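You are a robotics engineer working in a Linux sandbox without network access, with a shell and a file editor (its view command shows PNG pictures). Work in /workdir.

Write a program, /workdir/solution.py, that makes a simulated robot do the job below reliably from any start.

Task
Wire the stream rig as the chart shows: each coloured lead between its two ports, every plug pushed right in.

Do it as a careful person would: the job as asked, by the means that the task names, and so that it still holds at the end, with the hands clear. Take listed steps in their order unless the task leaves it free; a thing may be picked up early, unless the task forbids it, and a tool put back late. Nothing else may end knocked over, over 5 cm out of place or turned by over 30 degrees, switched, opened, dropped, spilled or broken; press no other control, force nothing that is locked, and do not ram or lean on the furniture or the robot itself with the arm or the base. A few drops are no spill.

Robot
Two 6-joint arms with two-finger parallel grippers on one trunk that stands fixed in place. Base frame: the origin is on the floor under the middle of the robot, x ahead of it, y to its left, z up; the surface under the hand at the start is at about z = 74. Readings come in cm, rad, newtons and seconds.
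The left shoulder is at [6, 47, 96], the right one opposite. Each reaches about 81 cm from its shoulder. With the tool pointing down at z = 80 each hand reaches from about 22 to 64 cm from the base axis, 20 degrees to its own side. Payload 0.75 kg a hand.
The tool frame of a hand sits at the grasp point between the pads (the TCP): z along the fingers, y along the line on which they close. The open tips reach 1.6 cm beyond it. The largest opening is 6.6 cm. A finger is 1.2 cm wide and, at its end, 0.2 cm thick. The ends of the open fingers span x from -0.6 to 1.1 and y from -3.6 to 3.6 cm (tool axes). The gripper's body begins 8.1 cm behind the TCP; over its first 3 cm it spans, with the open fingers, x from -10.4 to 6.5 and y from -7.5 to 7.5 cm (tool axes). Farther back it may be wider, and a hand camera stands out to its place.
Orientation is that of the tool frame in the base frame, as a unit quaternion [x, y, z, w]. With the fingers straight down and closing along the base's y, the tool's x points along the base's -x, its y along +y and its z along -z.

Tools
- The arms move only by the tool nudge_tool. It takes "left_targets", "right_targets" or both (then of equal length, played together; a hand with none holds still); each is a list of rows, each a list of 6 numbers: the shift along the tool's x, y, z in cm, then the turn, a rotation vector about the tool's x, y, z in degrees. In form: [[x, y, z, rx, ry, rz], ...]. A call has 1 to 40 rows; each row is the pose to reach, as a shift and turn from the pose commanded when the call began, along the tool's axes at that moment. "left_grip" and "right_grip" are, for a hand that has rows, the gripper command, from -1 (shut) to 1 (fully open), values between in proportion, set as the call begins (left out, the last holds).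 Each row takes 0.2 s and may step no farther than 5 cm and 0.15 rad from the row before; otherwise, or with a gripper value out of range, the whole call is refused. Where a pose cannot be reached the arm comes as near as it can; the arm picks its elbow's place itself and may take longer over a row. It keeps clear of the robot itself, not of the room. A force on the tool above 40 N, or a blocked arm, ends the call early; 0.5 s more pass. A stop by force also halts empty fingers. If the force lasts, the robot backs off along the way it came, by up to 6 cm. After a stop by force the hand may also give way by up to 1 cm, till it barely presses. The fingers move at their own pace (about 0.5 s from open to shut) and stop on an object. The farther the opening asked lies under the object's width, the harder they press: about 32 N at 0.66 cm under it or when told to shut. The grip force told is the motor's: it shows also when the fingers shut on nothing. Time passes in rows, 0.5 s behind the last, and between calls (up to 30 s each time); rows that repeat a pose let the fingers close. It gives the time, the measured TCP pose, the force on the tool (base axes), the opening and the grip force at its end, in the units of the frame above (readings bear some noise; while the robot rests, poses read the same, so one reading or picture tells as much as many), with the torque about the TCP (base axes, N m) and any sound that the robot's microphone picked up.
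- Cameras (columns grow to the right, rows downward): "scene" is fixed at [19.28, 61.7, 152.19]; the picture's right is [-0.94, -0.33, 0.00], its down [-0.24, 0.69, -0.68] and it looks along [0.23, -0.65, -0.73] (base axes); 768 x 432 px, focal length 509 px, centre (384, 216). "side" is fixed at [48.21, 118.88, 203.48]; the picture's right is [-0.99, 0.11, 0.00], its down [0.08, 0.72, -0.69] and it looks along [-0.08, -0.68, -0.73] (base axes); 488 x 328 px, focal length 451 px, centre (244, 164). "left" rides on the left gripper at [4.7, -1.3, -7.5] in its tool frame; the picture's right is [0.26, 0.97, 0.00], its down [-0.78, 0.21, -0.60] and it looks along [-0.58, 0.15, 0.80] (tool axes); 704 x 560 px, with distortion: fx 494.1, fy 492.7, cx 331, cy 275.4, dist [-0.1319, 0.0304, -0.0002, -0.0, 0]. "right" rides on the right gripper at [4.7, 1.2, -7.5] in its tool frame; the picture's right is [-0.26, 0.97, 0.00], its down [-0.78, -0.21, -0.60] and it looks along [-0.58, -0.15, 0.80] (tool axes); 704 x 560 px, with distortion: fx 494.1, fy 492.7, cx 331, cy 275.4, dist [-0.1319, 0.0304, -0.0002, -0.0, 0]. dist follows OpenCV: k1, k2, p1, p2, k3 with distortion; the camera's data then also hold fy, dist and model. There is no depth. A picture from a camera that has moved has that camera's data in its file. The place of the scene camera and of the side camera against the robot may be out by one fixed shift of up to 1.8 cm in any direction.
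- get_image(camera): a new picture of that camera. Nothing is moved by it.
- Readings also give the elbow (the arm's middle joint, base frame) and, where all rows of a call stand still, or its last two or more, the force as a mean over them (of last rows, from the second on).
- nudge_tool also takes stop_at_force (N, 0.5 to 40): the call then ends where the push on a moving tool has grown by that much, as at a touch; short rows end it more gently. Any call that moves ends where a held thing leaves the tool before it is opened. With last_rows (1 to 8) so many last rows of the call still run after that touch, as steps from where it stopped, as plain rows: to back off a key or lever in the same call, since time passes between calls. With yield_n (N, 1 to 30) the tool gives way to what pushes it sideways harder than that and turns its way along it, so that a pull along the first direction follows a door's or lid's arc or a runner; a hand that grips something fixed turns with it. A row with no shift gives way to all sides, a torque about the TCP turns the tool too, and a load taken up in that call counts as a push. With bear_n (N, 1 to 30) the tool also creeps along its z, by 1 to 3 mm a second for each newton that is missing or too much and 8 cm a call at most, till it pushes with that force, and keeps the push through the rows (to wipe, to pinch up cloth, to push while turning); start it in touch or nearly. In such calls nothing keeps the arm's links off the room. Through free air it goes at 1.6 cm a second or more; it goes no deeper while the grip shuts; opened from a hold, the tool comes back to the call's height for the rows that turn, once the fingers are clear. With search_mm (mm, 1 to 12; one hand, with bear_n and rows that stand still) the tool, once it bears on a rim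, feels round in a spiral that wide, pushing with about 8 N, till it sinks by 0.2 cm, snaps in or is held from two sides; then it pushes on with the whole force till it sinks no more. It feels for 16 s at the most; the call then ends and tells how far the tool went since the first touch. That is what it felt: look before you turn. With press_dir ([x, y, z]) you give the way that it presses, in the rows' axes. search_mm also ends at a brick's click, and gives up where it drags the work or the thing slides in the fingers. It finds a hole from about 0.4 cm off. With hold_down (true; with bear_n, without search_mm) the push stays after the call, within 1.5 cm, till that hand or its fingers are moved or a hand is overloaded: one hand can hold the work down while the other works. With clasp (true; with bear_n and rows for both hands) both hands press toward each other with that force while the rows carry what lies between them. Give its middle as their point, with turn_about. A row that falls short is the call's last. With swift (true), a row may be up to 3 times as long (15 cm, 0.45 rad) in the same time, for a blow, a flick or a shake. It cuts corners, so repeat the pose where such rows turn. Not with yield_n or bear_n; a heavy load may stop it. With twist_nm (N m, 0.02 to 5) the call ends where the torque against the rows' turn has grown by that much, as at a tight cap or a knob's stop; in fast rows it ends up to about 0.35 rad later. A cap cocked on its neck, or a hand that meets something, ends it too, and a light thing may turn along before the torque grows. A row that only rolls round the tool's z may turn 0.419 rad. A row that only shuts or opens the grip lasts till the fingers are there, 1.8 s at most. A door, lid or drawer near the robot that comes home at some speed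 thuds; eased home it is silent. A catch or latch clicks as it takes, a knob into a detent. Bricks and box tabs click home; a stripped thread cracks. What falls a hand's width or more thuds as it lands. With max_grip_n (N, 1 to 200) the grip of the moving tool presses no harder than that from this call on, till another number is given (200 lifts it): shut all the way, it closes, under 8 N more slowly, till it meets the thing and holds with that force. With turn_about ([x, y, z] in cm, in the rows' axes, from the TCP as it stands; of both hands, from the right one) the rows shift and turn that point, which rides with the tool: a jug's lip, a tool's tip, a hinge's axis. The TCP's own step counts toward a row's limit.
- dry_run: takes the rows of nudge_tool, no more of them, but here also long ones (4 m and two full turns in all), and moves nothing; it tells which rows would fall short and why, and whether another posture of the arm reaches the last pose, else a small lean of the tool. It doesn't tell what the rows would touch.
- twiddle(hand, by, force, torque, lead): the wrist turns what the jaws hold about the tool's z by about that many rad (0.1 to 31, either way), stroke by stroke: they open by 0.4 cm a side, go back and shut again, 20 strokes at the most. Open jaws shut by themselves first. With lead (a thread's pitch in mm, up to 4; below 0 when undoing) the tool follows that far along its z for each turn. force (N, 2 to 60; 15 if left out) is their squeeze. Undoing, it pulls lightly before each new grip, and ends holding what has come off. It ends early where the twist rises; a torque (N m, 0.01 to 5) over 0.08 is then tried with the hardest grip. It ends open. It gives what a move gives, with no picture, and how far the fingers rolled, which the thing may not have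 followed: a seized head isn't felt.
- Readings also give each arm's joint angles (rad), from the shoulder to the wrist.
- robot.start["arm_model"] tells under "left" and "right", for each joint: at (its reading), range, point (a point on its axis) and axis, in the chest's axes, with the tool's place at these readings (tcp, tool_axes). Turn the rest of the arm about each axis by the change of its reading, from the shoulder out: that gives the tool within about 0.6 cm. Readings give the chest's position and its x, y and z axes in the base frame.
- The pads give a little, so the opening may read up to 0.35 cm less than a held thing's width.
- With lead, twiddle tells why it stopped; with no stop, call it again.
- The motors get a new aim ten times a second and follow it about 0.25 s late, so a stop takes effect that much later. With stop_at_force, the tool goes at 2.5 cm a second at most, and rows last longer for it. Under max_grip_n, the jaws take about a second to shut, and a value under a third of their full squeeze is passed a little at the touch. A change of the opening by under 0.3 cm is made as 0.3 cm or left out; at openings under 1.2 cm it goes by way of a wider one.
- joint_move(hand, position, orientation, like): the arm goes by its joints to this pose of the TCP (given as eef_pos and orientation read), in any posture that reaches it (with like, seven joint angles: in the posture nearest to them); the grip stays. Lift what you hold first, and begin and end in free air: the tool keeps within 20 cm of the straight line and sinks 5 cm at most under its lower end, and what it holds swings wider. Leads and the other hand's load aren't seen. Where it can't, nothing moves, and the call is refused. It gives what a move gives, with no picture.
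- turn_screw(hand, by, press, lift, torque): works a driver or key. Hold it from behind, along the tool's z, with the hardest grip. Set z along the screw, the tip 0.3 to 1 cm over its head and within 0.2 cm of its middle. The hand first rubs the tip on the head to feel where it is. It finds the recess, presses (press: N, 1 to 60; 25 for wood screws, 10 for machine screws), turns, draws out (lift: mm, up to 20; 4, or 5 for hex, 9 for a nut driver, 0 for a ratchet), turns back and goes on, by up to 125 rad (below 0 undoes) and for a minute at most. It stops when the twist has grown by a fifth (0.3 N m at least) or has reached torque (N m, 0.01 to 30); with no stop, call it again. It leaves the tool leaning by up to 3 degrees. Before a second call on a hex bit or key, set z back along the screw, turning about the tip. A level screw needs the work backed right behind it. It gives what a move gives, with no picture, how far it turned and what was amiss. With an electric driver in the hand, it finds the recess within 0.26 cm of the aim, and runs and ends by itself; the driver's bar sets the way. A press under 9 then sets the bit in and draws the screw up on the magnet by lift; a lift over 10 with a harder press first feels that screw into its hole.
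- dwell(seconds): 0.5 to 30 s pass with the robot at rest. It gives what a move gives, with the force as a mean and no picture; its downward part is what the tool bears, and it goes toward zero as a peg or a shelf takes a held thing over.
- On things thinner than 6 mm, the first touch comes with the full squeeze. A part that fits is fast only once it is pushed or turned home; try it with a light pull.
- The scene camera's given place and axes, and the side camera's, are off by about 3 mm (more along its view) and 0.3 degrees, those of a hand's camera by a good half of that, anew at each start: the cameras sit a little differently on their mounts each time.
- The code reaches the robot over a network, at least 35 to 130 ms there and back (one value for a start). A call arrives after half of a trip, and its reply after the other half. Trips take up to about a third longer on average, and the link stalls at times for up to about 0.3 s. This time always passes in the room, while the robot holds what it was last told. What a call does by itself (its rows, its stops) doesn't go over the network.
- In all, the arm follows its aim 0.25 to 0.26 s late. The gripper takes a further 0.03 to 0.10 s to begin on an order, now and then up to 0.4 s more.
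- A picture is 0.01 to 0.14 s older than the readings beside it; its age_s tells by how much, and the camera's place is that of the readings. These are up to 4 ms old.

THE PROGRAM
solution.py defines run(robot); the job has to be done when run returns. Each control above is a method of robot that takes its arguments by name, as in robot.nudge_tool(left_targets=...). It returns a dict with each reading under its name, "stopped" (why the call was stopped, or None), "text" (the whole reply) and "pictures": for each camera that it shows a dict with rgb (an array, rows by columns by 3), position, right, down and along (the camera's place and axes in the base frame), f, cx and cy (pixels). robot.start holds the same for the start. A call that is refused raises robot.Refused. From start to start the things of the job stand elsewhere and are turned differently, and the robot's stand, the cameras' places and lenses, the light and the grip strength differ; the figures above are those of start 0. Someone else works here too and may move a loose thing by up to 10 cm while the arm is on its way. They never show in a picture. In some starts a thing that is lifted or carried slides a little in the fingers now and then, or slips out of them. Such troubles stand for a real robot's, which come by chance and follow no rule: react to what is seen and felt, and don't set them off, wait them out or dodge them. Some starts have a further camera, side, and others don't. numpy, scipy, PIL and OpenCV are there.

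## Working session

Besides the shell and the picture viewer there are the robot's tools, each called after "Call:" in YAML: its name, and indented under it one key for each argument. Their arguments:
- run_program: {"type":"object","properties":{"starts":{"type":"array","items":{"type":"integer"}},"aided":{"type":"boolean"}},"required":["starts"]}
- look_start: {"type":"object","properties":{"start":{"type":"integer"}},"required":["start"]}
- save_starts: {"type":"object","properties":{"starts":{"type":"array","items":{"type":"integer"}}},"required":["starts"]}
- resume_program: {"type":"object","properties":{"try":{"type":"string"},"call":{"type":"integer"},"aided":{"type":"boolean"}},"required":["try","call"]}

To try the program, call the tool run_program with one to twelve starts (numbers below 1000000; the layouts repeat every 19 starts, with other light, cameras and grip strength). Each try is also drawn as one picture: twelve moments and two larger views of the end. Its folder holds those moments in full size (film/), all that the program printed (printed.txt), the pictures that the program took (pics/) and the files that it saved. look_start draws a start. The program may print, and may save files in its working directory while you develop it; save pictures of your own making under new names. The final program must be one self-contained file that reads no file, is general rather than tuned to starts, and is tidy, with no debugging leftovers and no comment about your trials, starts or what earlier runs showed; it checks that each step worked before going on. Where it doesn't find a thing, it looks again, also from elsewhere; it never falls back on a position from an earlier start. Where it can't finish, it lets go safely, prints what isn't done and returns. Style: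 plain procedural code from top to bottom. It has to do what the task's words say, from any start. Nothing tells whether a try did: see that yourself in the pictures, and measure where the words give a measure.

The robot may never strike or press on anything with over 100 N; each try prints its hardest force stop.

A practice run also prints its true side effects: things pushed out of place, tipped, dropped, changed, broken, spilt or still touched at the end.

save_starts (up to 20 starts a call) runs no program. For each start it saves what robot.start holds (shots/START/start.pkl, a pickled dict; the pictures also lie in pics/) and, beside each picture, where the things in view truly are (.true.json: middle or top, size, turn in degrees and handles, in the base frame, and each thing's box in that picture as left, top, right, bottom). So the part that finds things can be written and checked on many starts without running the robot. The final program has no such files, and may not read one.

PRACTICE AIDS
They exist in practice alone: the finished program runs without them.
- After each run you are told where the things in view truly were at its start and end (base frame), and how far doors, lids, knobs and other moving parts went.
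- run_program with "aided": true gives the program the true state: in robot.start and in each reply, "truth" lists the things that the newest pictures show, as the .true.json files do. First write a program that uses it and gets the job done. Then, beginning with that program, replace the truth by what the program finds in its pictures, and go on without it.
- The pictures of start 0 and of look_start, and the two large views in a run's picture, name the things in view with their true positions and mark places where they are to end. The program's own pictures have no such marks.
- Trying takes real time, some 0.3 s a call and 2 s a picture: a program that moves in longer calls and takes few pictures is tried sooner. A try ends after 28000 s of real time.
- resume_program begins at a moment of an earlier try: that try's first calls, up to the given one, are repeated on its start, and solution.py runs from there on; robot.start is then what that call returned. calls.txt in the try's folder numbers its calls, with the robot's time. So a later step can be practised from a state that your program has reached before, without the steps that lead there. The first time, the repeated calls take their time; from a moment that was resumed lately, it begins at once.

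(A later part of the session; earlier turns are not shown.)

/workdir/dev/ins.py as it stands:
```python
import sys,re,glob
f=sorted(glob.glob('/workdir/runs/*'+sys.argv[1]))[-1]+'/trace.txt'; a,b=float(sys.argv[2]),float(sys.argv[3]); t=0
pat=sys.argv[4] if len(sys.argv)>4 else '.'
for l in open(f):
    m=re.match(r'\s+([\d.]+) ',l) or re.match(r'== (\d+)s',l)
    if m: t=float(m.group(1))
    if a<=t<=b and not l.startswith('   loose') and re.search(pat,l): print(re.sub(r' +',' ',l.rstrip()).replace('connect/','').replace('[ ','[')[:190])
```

Call:
run_program:
  starts: [1,13,14,16]

```text
start 1: the program ran to its end; ended at 1412 s after 980 calls; force stops 0; side effects: none; picture: runs/024_start1/film.png
truly, at the start (base frame, cm): blue lead middle [33.4, 28.0, 74.3]; blue plug middle [44.0, 26.2, 74.7], turned -114.0 degrees; blue plug middle [41.9, 21.4, 74.7], turned -114.0 degrees; red lead middle [34.5, 16.2, 74.3]; red plug middle [44.5, 13.5, 74.5], turned -120.0 degrees; red plug middle [41.9, 9.0, 74.5], turned -120.0 degrees; black lead middle [30.7, 0.1, 74.3]; black plug middle [40.4, 3.3, 74.6], turned -86.0 degrees; black plug middle [40.8, -1.9, 74.6], turned -86.0 degrees; purple lead middle [29.0, -11.3, 74.3]; purple plug middle [38.5, -7.1, 74.5], turned -81.0 degrees; purple plug middle [39.4, -12.3, 74.5], turned -81.0 degrees; yellow lead middle [30.2, -23.5, 74.3]; yellow plug middle [38.7, -17.5, 74.7], turned -67.0 degrees; yellow plug middle [40.1, -21.1, 74.7], turned -63.0 degrees; orange lead middle [28.7, -33.0, 74.7]
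truly, at the end (base frame, cm): blue lead middle [38.7, 16.9, 76.4]; blue plug middle [47.6, 27.2, 78.0], turned -90.0 degrees; blue plug middle [47.5, 6.5, 78.0], turned -92.0 degrees; red lead middle [38.8, 2.0, 76.6]; red plug middle [47.2, 12.4, 77.9], turned -89.0 degrees; red plug middle [47.2, -8.4, 78.0], turned -91.0 degrees; black lead middle [37.5, 19.8, 76.5]; black plug middle [47.2, 22.8, 78.1], turned -90.0 degrees; black plug middle [47.2, 16.8, 78.0], turned -90.0 degrees; purple lead middle [37.3, -15.8, 76.1]; purple plug middle [47.2, -12.8, 77.9], turned -90.0 degrees; purple plug middle [47.2, -18.8, 77.9], turned -90.0 degrees; yellow lead middle [37.7, -0.9, 76.1]; yellow plug middle [47.6, 2.0, 78.0], turned -90.0 degrees; yellow plug middle [47.6, -4.0, 78.0], turned -90.0 degrees; orange lead middle [39.5, -33.5, 77.9]
Not done: the last check (last trouble: the black cable was not pinched properly).
real 1304s cpu 144s pics 161 rss 302

start 13: the program ran to its end; ended at 1402 s after 989 calls; force stops 1, the hardest at 43 N; side effects: none; picture: runs/024_start13/film.png
truly, at the start (base frame, cm): blue lead middle [35.2, 26.7, 74.3]; blue plug middle [45.0, 31.0, 74.7], turned -80.0 degrees; blue plug middle [45.9, 25.9, 74.7], turned -80.0 degrees; red lead middle [28.5, 12.1, 74.3]; red plug middle [38.9, 12.5, 74.5], turned -103.0 degrees; red plug middle [37.7, 7.4, 74.5], turned -103.0 degrees; black lead middle [35.2, 0.5, 74.3]; black plug middle [44.4, 5.0, 74.6], turned -79.0 degrees; black plug middle [45.4, -0.1, 74.6], turned -79.0 degrees; purple lead middle [31.2, -14.6, 74.5]; purple plug middle [38.8, -7.4, 74.5], turned -59.0 degrees; purple plug middle [40.9, -11.6, 74.6], turned -57.0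 degrees; yellow lead middle [31.9, -18.8, 74.3]; yellow plug middle [42.6, -17.7, 74.7], turned -96.0 degrees; yellow plug middle [41.0, -24.0, 74.7], turned -104.0 degrees; orange lead middle [25.5, -32.7, 74.3]
truly, at the end (base frame, cm): blue lead middle [38.6, 16.7, 76.8]; blue plug middle [47.6, 27.2, 78.0], turned -90.0 degrees; blue plug middle [47.6, 6.4, 78.0], turned -90.0 degrees; red lead middle [38.7, 2.1, 76.6]; red plug middle [47.2, 12.4, 78.0], turned -90.0 degrees; red plug middle [47.2, -8.4, 77.9], turned -91.0 degrees; black lead middle [37.5, 19.6, 76.7]; black plug middle [47.2, 22.8, 78.0], turned -90.0 degrees; black plug middle [47.2, 16.8, 78.0], turned -90.0 degrees; purple lead middle [37.4, -15.8, 76.1]; purple plug middle [47.2, -12.8, 78.0], turned -90.0 degrees; purple plug middle [47.2, -18.8, 77.9], turned -90.0 degrees; yellow lead middle [37.7, -1.0, 76.0]; yellow plug middle [47.6, 2.0, 78.0], turned -90.0 degrees; yellow plug middle [47.6, -4.0, 78.0], turned -90.0 degrees; orange lead middle [38.3, -35.1, 76.5]
Not done: the last check (last trouble: stopped in row 2 (left hand): the force on the tool passed its limit at 43 N (the readings are from after the stop); the commanded pose is now the measured one).
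real 1328s cpu 157s pics 161 rss 327

start 14: the program ran to its end; ended at 976 s after 707 calls; force stops 0; side effects: none; picture: runs/024_start14/film.png
truly, at the start (base frame, cm): blue lead middle [31.2, 36.1, 74.3]; blue plug middle [41.8, 36.7, 74.7], turned -101.0 degrees; blue plug middle [40.9, 31.6, 74.7], turned -101.0 degrees; red lead middle [40.9, 18.4, 74.3]; red plug middle [49.7, 23.8, 74.5], turned -72.0 degrees; red plug middle [51.3, 18.9, 74.5], turned -72.0 degrees; black lead middle [34.3, 9.8, 74.3]; black plug middle [43.1, 15.1, 74.6], turned -74.0 degrees; black plug middle [44.5, 10.1, 74.6], turned -74.0 degrees; purple lead middle [35.1, 1.3, 74.3]; purple plug middle [45.0, 4.4, 74.5], turned -87.0 degrees; purple plug middle [45.3, -0.8, 74.5], turned -87.0 degrees; yellow lead middle [36.2, -6.6, 74.3]; yellow plug middle [46.5, -4.5, 74.7], turned -93.0 degrees; yellow plug middle [46.2, -9.7, 74.7], turned -93.0 degrees; orange lead middle [39.2, -22.1, 74.3]
truly, at the end (base frame, cm): blue lead middle [43.8, 26.8, 76.1]; blue plug middle [52.6, 37.1, 78.0], turned -88.0 degrees; blue plug middle [52.6, 16.4, 78.0], turned -90.0 degrees; red lead middle [43.8, 12.2, 76.4]; red plug middle [52.2, 22.4, 78.0], turned -89.0 degrees; red plug middle [52.2, 1.6, 78.0], turned -91.0 degrees; black lead middle [42.5, 29.8, 76.4]; black plug middle [52.2, 32.8, 78.0], turned -90.0 degrees; black plug middle [52.2, 26.8, 78.0], turned -90.0 degrees; purple lead middle [42.3, -5.8, 76.1]; purple plug middle [52.2, -2.8, 77.9], turned -90.0 degrees; purple plug middle [52.2, -8.8, 77.9], turned -90.0 degrees; yellow lead middle [42.7, 9.0, 76.2]; yellow plug middle [52.6, 12.0, 78.0], turned -90.0 degrees;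 yellow plug middle [52.6, 6.0, 78.0], turned -90.0 degrees; orange lead middle [43.3, -24.3, 76.5]
Every plug was seen to be home in its port.
real 1060s cpu 90s pics 113 rss 282

start 16: the program ran to its end; ended at 929 s after 697 calls; force stops 0; side effects: none; picture: runs/024_start16/film.png
truly, at the start (base frame, cm): blue lead middle [39.7, 34.0, 74.3]; blue plug middle [50.4, 33.6, 74.7], turned -106.0 degrees; blue plug middle [48.9, 28.6, 74.7], turned -106.0 degrees; red lead middle [32.8, 17.7, 74.3]; red plug middle [41.6, 23.0, 74.5], turned -72.0 degrees; red plug middle [43.2, 18.2, 74.5], turned -77.0 degrees; black lead middle [41.4, 12.9, 74.3]; black plug middle [51.4, 14.6, 74.6], turned -95.0 degrees; black plug middle [51.0, 9.5, 74.6], turned -95.0 degrees; purple lead middle [35.0, 0.3, 74.3]; purple plug middle [45.1, 3.0, 74.5], turned -89.0 degrees; purple plug middle [45.2, -2.2, 74.5], turned -89.0 degrees; yellow lead middle [38.7, -9.2, 74.3]; yellow plug middle [49.0, -7.5, 74.7], turned -95.0 degrees; yellow plug middle [48.6, -12.7, 74.7], turned -95.0 degrees; orange lead middle [38.7, -16.1, 74.3]
truly, at the end (base frame, cm): blue lead middle [43.8, 26.7, 76.3]; blue plug middle [52.6, 37.2, 78.0], turned -90.0 degrees; blue plug middle [52.6, 16.4, 78.0], turned -90.0 degrees; red lead middle [43.7, 12.1, 76.6]; red plug middle [52.2, 22.4, 78.0], turned -89.0 degrees; red plug middle [52.2, 1.6, 78.0], turned -90.0 degrees; black lead middle [42.5, 29.6, 76.2]; black plug middle [52.2, 32.8, 78.0], turned -89.0 degrees; black plug middle [52.2, 26.8, 78.0], turned -89.0 degrees; purple lead middle [42.3, -5.8, 76.2]; purple plug middle [52.2, -2.8, 78.0], turned -90.0 degrees; purple plug middle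 [52.2, -8.8, 78.0], turned -90.0 degrees; yellow lead middle [42.7, 9.0, 76.1]; yellow plug middle [52.6, 12.0, 78.0], turned -90.0 degrees; yellow plug middle [52.6, 6.0, 78.0], turned -90.0 degrees; orange lead middle [43.2, -24.9, 76.7]
Every plug was seen to be home in its port.
real 1023s cpu 84s pics 118 rss 290
```

```bash
cd /workdir/dev; cp ../solution.py ../old/sol_024.py; N=50 python3 sm.py 024_start1 024_start13 024_start14 024_start16 | sed 's/;0\.[89][0-9])/)/'
```

```text
#### 024_start1
35s black -24,8>34 #0 l
73s yellow -25,-18>9 #1 B<K r [13:pinch]
98s yellow -25,-18>8 #2 B<K r [15:pinch]
113s yellow -25,-18>8 #3 B<K r [17:pinch]
137s yellow -25,-18>8 #4 B<K r [19:pinch]
160s yellow -25,-18>9 #5 B<K r [21:pinch]
185s yellow -25,-18>9 #6 B<K r [23:pinch]
200s yellow -24,-18>9 #7 B<K r [25:pinch]
226s yellow -24,-18>9 #8 B<K r [27:pinch]
250s green -21,-33>8 #9 B<K r
283s Or(-11.0,-26.2,-16) #10 B<K r0 [33:sits badly in the fingers] putNone
312s Or(-9.1,-34.2,-4) #11 B<K r0 +
349s Ol(-9.6,-26.3,89) #12 B<K r15 +
393s purple -26,-5>-34 #13 B<K r [45:pinch]
410s purple -26,-5>-34 #14 B<K r [47:pinch]
427s purple -26,-5>-34 #15 B<K r [49:pinch]
443s green -26,7>-27 #16 B<K r
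475s yellow -24,-18>9 #17 B<K,G<O r [53:pinch]
490s yellow -24,-18>8 #18 B<K,G<O r [55:pinch]
514s purple -26,-5>-36 #19 B<K,G<O r [57:pinch]
531s Yl(-9.7,-9.3,23) #20 B<K,G<O r35 - +
596s Yr(-9.9,-7.6,-56) #21 B<K,G<O,P<Y r15 +
637s Pr(-9.4,-4.1,10) #22 B<K,G<O r15 - +
688s Pl(-9.2,0.6,46) #23 B<K,G<O r15 - +
740s red -20,27>10 #24 B<K,G<O l
776s Rr(-9.3,8.1,4) #25 B<K,G<O,Y<R r15 +
816s Rl(-9.0,14.2,32) #26 B<K,G<O l15 - +
867s black -26,34>4 #27 B<K,G<O,R<Y,Y<R l [99:pinch]
890s black -26,35>4 #28 B<K,G<O,R<Y,Y<R l [101:pinch]
912s black -26,35>4 #29 B<K,G<O,Y<R l [103:pinch]
935s black -26,34>4 #30 B<K,G<O,Y<R l [105:pinch]
958s black -26,34>4 #31 B<K,G<O,Y<R l [107:pinch]
980s black -26,35>4 #32 B<K,G<O,Y<R l [109:pinch]
1003s black -26,35>4 #33 B<K,G<O,Y<R l [111:pinch]
1025s black -26,35>4 #34 B<K,G<O,Y<R l [113:pinch]
1048s black -26,35>4 #35 B<K,G<O,Y<R l [115:pinch]
1070s black -26,34>4 #36 B<K,G<O,Y<R l [117:pinch]
1092s black -26,35>4 #37 B<K,G<O,Y<R l [119:pinch]
1114s black -26,34>4 #38 B<K,G<O,Y<R l [121:pinch]
1137s Gl(-11.5,-21.5,10) #39 B<K,G<O,Y<R r0 +
1174s Gr(-10.9,-29.1,-60;0.70) #40 B<K,R<Y,Y<R ov 129 0.0,0.0 0.0 r10 +
1214s black -26,34>4 #41 B<K,O<G,R<Y,Y<R l [133:pinch]
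1237s Br(-7.0,29.5,-23) #42 B<K,O<G,Y<R l10 - +
1285s Bl(-5.4,33.8,39) #43 B<K,O<G,R<B,R<Y,Y<R ov 143 0.0,0.0 0.0 l15 +
1321s Kr(-10.9,24.1,-31) #44 B<K,O<G,R<B,R<Y,Y<R l10 +
1356s Kl(-9.1,38.3,49) #45 B<K,O<G,R<B,R<Y,Y<R l15 - +
#### 024_start13
34s blue -20,33>38 #0 Y<P l
63s purple -23,-10>-2 #1 Y<P r
92s black -20,7>28 #2 Y<P l
129s purple -27,-1>-10 #3 B<K,Y<P r
158s green -24,-36>9 #4 B<K r [19:pinch]
180s green -24,-35>8 #5 B<K r
220s Or(-13.3,-24.4,17) #6 B<K r0 +
256s Ol(-13.7,-20.1,70) #7 B<K r0 +
297s green -26,8>-27 #8 B<K r [33:pinch]
321s green -27,7>-27 #9 B<K r [35:pinch]
341s green -27,7>-27 #10 B<K r [37:pinch]
361s green -27,7>-27 #11 B<K r [39:pinch]
380s green -27,7>-27 #12 B<K r [41:pinch]
401s green -27,7>-27 #13 B<K r [43:pinch]
420s yellow -26,-1>-34 #14 B<K r [45:pinch]
441s green -27,7>-27 #15 B<K r [47:pinch]
461s yellow -26,-1>-34 #16 B<K r [49:pinch]
482s green -27,7>-27 #17 B<K r [51:pinch]
502s yellow -26,-1>-34 #18 B<K r [53:pinch]
522s green -27,7>-27 #19 B<K r [55:pinch]
543s purple -26,-10>-34 #20 B<K r [57:pinch]
565s yellow -26,-1>-34 #21 B<K r [59:pinch]
581s green -27,7>-27 #22 B<K r [61:pinch]
600s purple -26,-10>-34 #23 B<K r [63:pinch]
616s yellow -26,-1>-34 #24 B<K r [65:pinch]
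632s yellow -26,-1>-34 #25 B<K r [67:pinch]
654s yellow -26,-1>-34 #26 B<K r [69:pinch]
679s yellow -26,-1>-34 #27 B<K r [71:pinch]
695s purple -26,-10>-34 #28 B<K r [73:pinch]
711s yellow -26,-1>-34 #29 B<K r [75:pinch]
728s green -27,8>-27 #30 B<K r [77:pinch]
748s Gr(-12.3,3.7,0) #31 B<K r10 +
789s Gl(-14.5,-2.5,76) #32 B<K,O<G,P<G,Y<G r15 +
830s Yl(-10.2,-4.3,-11;0.73) #33 B<K,O<G r40 +
878s Yr(-9.3,-4.6,-53) #34 B<K,O<G r15 +
920s red -26,21>10 #35 B<K,O<G l [99:pinch]
942s red -27,21>10 #36 B<K,O<G l [101:pinch]
965s Rl(-9.8,20.5,-13) #37 B<K,O<G l15 - +
1012s black -26,28>28 #38 B<K,O<G l
1046s Rr(-5.5,11.8,-28) #39 O<G l15 put-10.0,7.8,-13
1069s Rr(-10.3,6.8,-48) #40 O<G,Y<R r10 - - +
1134s Kr(-9.8,26.6,3) #41 O<G,R<Y,Y<R l15 +
1168s Kl(-9.9,31.8,26) #42 O<G,Y<R ov 130 0.0,0.0 0.0 l15 +
1204s Br(-9.3,34.7,1) #43 O<G,Y<R l10 +
1240s Bl(-12.2,31.0,62) #44 B<K,O<G,R<B,Y<R ov 140 0.0,0.0 3.1 l15 [140:stop 2 (left ]
1256s Bl(-11.5,30.6,64) #45 B<K,O<G,R<B,Y<R ov 143 -0.6,-0.3 3.1 l15 put-10.0,33.6,32
1280s Bl(-10.7,34.0,55) #46 K<B,B<K,O<G,R<B,Y<R ov 146 0.0,0.0 0.0 l15 +
1316s Pl(-9.5,-8.3,-2) #47 K<B,B<K,O<G,R<B,Y<R r15 - +
1365s Pr(-8.4,-14.9,-36;0.79) #48 B<K,O<G,P<G,R<B,R<Y,Y<R r15 +
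#### 024_start14
35s orange -21,-25>-39 #0 r
66s yellow -24,-8>-20 #1 G<O r
96s Pr(-8.6,-2.8,1) #2 G<O r25 - +
147s Pl(-7.9,1.4,42) #3 G<O r30 - +
203s black -26,6>-6 #4 G<O l
239s red -19,14>8 #5 G<O,P<K l
275s Bl(-12.1,34.8,-10) #6 G<O,P<K l10 +
306s orange -26,-40>-39 #7 G<O,P<K r
344s orange -26,-40>-39 #8 G<O,P<K r
373s Br(-7.7,25.2,-38) #9 G<O,P<K l10 +
411s black -26,-6>22 #10 G<O,P<K l
449s Kl(-10.2,26.6,4) #11 B<K,G<O l10 +
483s Kr(-8.7,20.6,-35) #12 B<K,G<O l10 +
520s Rl(-10.0,11.2,-0) #13 B<K,G<O l15 +
556s Rr(-8.6,5.2,-48) #14 B<K,B<R,G<O l20 - +
609s yellow -26,-19>6 #15 B<K,B<R,G<O r
647s Yr(-9.5,6.0,13) #16 B<K,B<R,G<O,R<Y l20 +
686s Yl(-7.6,12.0,25) #17 B<K,B<R,G<O,R<Y l15 +
723s orange -26,-39>4 #18 B<K,B<R,G<O,R<Y r
762s Gl(-14.5,-27.8,-13) #19 B<K,B<R,O<Y,R<O,R<Y,Y<O r10 +
800s Gr(-15.7,-29.8,-79) #20 B<K,B<R,O<Y,R<O,R<Y,Y<O r15 +
837s orange -26,4>-27 #21 B<K,B<R,O<Y,R<O,R<Y,Y<O r
876s Or(-10.1,-30.7,7) #22 B<K,B<R,G<O,R<Y r10 +
911s Ol(-12.8,-19.3,67) #23 B<K,B<R,G<O,R<Y ov 103 4.2 r15 +
#### 024_start16
35s blue -21,34>39 #0 l
65s black -19,11>27 #1 l
103s yellow -22,-11>8 #2 l
142s Pr(-8.6,-4.2,1) #3 r15 - - +
208s Pl(-7.7,0.3,38) #4 r25 - - - - +
307s orange -21,-16>-4 #5 r
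344s Gl(-17.0,-27.1,6) #6 P<O r0 +
384s Gr(-14.8,-29.9,-75) #7 P<O r15 +
423s orange -26,-4>-27 #8 P<O r [51:pinch]
447s orange -26,-4>-27 #9 P<O r
486s Ol(-9.9,-23.6,2) #10 G<O r15 +
526s Or(-11.1,-32.6,-51) #11 G<O r15 +
566s Yl(-9.6,10.6,3) #12 G<O l15 +
604s Yr(-3.7,3.8,-13) #13 G<O l20 - +
659s Rl(-12.1,21.0,18) #14 G<O l15 - +
702s Rr(-4.0,13.9,-14) #15 G<O l25 - +
756s Kr(-9.9,24.4,0) #16 G<O,Y<R l10 - +
800s Kl(-8.6,31.0,24) #17 G<O,Y<R ov 99 0.0,0.0 0.0 l10 +
839s Br(-9.5,34.0,-6) #18 G<O,Y<R l10 +
874s Bl(-11.0,32.2,61) #19 B<K,G<O,R<B,Y<R ov 109 0.3,0.5 3.1 l15 +
```

```bash
cd /workdir/dev; python3 ins.py 024_start1 73 112 take_cable | cut -c1-250 | head -12; grep -h -B1 -A1 "carry/take_cable " ../runs/024_start1/trace.txt ../runs/024_start13/trace.txt | sed 's/  */ /g; s/carry.take_cable//' | grep -v '^--' | paste - - - | awk -F'\t' '{split($1,b,"]"); split(b[1],c," "); split($3,a," w "); print c[length(c)], substr($2,1,105), substr(a[2],1,5)}' | awk 'NR%3==0' | head -24
```

```text
 85.3 r take_cable/settle/go [-24.53 -18.21 2.46] [112. -0. -0.] F [2. 1. 2.] w 2.4
 86.5 r carry/take_cable [-24.52 -18.21 2.28] [112. -0. -0.] F [1. 1. 4.] w 2.4
 88.0 r carry/take_cable/grip [-24.56 -18.25 2.25] [112. -0. -0.] F [-1. -1. 2.] w 0.0
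 89.2 r take_cable/let_go/grip [-24.61 -18.3 2.24] [112. 0. -0.] F [-2. -1. 1.] w 1.8
 90.4 r take_cable/let_go/go [-24.92 -18.16 5.41] [111. -1. -0.] F [3. 4. -4.] w 1.8
 105.1 r take_cable/settle/go [-24.57 -18.32 2.41] [-63. 0. 0.] F [2. 1. 3.] w 2.4
 106.5 r carry/take_cable [-24.61 -18.32 2.25] [-63. 0. 0.] F [1. 1. 3.] w 2.4
 107.5 r carry/take_cable/grip [-24.78 -18.32 2.21] [-64. -0. -0.] F [0. 1. 3.] w 0.0
 108.4 r take_cable/let_go/grip [-24.72 -18.39 2.19] [-64. -0. 0.] F [-1. -1. 1.] w 1.8
 109.6 r take_cable/let_go/go [-25.21 -18.25 5.46] [-64. 0. 0.] F [4. 4. -5.] w 1.8
2.41  106.5 r  [-24.61 -18.32 2.25] [-63. 0. 0.] F [1. 1. 3.] w 2.4  0.0 
2.59  173.5 r  [-24.78 -18.14 2.23] [107. 0. 0.] F [-0. -0. 2.] w 2.4  0.0 
2.48  239.6 r  [-24.22 -18.16 2.3 ] [105. -0. 0.] F [-0. -0. 3.] w 2.4  0.0 
2.75  419.5 r  [-26.03 -4.07 2.74] [-82. 1. 14.] F [2. 3. 3.] w 2.43  0.0 
2.51  483.6 r  [-24.23 -18.15 2.26] [-69. -0. 0.] F [1. 1. 3.] w 2.4  0.0 
2.47  753.8 l  [-19.95 27.31 1.63] [-125. 0. 0.] F [-0. -1. 4.] w 2.4 stopped in row 10 (left hand): the force 0.3 
4.17  924.7 l  [-25.65 35.72 4.16] [-94. 0. 30.] F [1. 0. 2.] w 2.4  0.0 
4.24  992.7 l  [-25.95 35.68 4.16] [-97. -0. 30.] F [0. 1. 3.] w 2.4  0.0 
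4.24  1060.0 l  [-25.76 35.59 4.23] [-97. -0. 30.] F [1. 1. 3.] w 2.43  0.0 
4.2  1126.5 l  [-25.67 35.88 4.16] [-97. -0. 30.] F [-1. 1. 2.] w 2.4  0.0 
2.5  73.3 r  [-23.33 -9.81 1.96] [-66. -0. -0.] F [-2. -3. 4.] w 2.37 stopped in row 9 (right hand): the forc 0.36 
2.84  170.0 r  [-24.25 -35.67 2.79] [94. -0. 15.] F [ 2. -0. 3.] w 2.37  0.0 
4.81  332.5 r  [-26.47 8.47 4.78] [51. -0. 0.] F [1. 1. 3.] w 2.39  0.0 
4.97  391.4 r  [-26.54 8.58 4.9 ] [50. -0. 0.] F [ 0. -1. 3.] w 2.35  0.0 
4.73  452.4 r  [-26.41 8.6 4.61] [55. -0. 0.] F [1. 3. 3.] w 2.39  0.0 
2.49  513.1 r  [-26.4 -1.02 2.25] [72. 0. 0.] F [-1. 1. 3.] w 2.37  0.0 
3.89  574.2 r  [-26.32 -1.55 3.81] [-86. -0. 30.] F [-1. -1. 3.] w 2.39  0.0 
2.83  625.6 r  [-26.21 -1.49 2.8 ] [-89. 0. 15.] F [1. 0. 2.] w 2.37  0.0 
2.79  688.4 r  [-26.28 -1.27 2.76] [-89. 0. 14.] F [-0. 1. 2.] w 2.39  0.0 
5.05  739.2 r  [-26.63 8.69 5.01] [50. 0. 0.] F [-0. -0. 4.] w 2.39  0.0 
2.46  1023.8 l  [-26.04 27.94 2.42] [-78. 0. 0.] F [ 0. -2. 3.] w 2.39  0.34 
```

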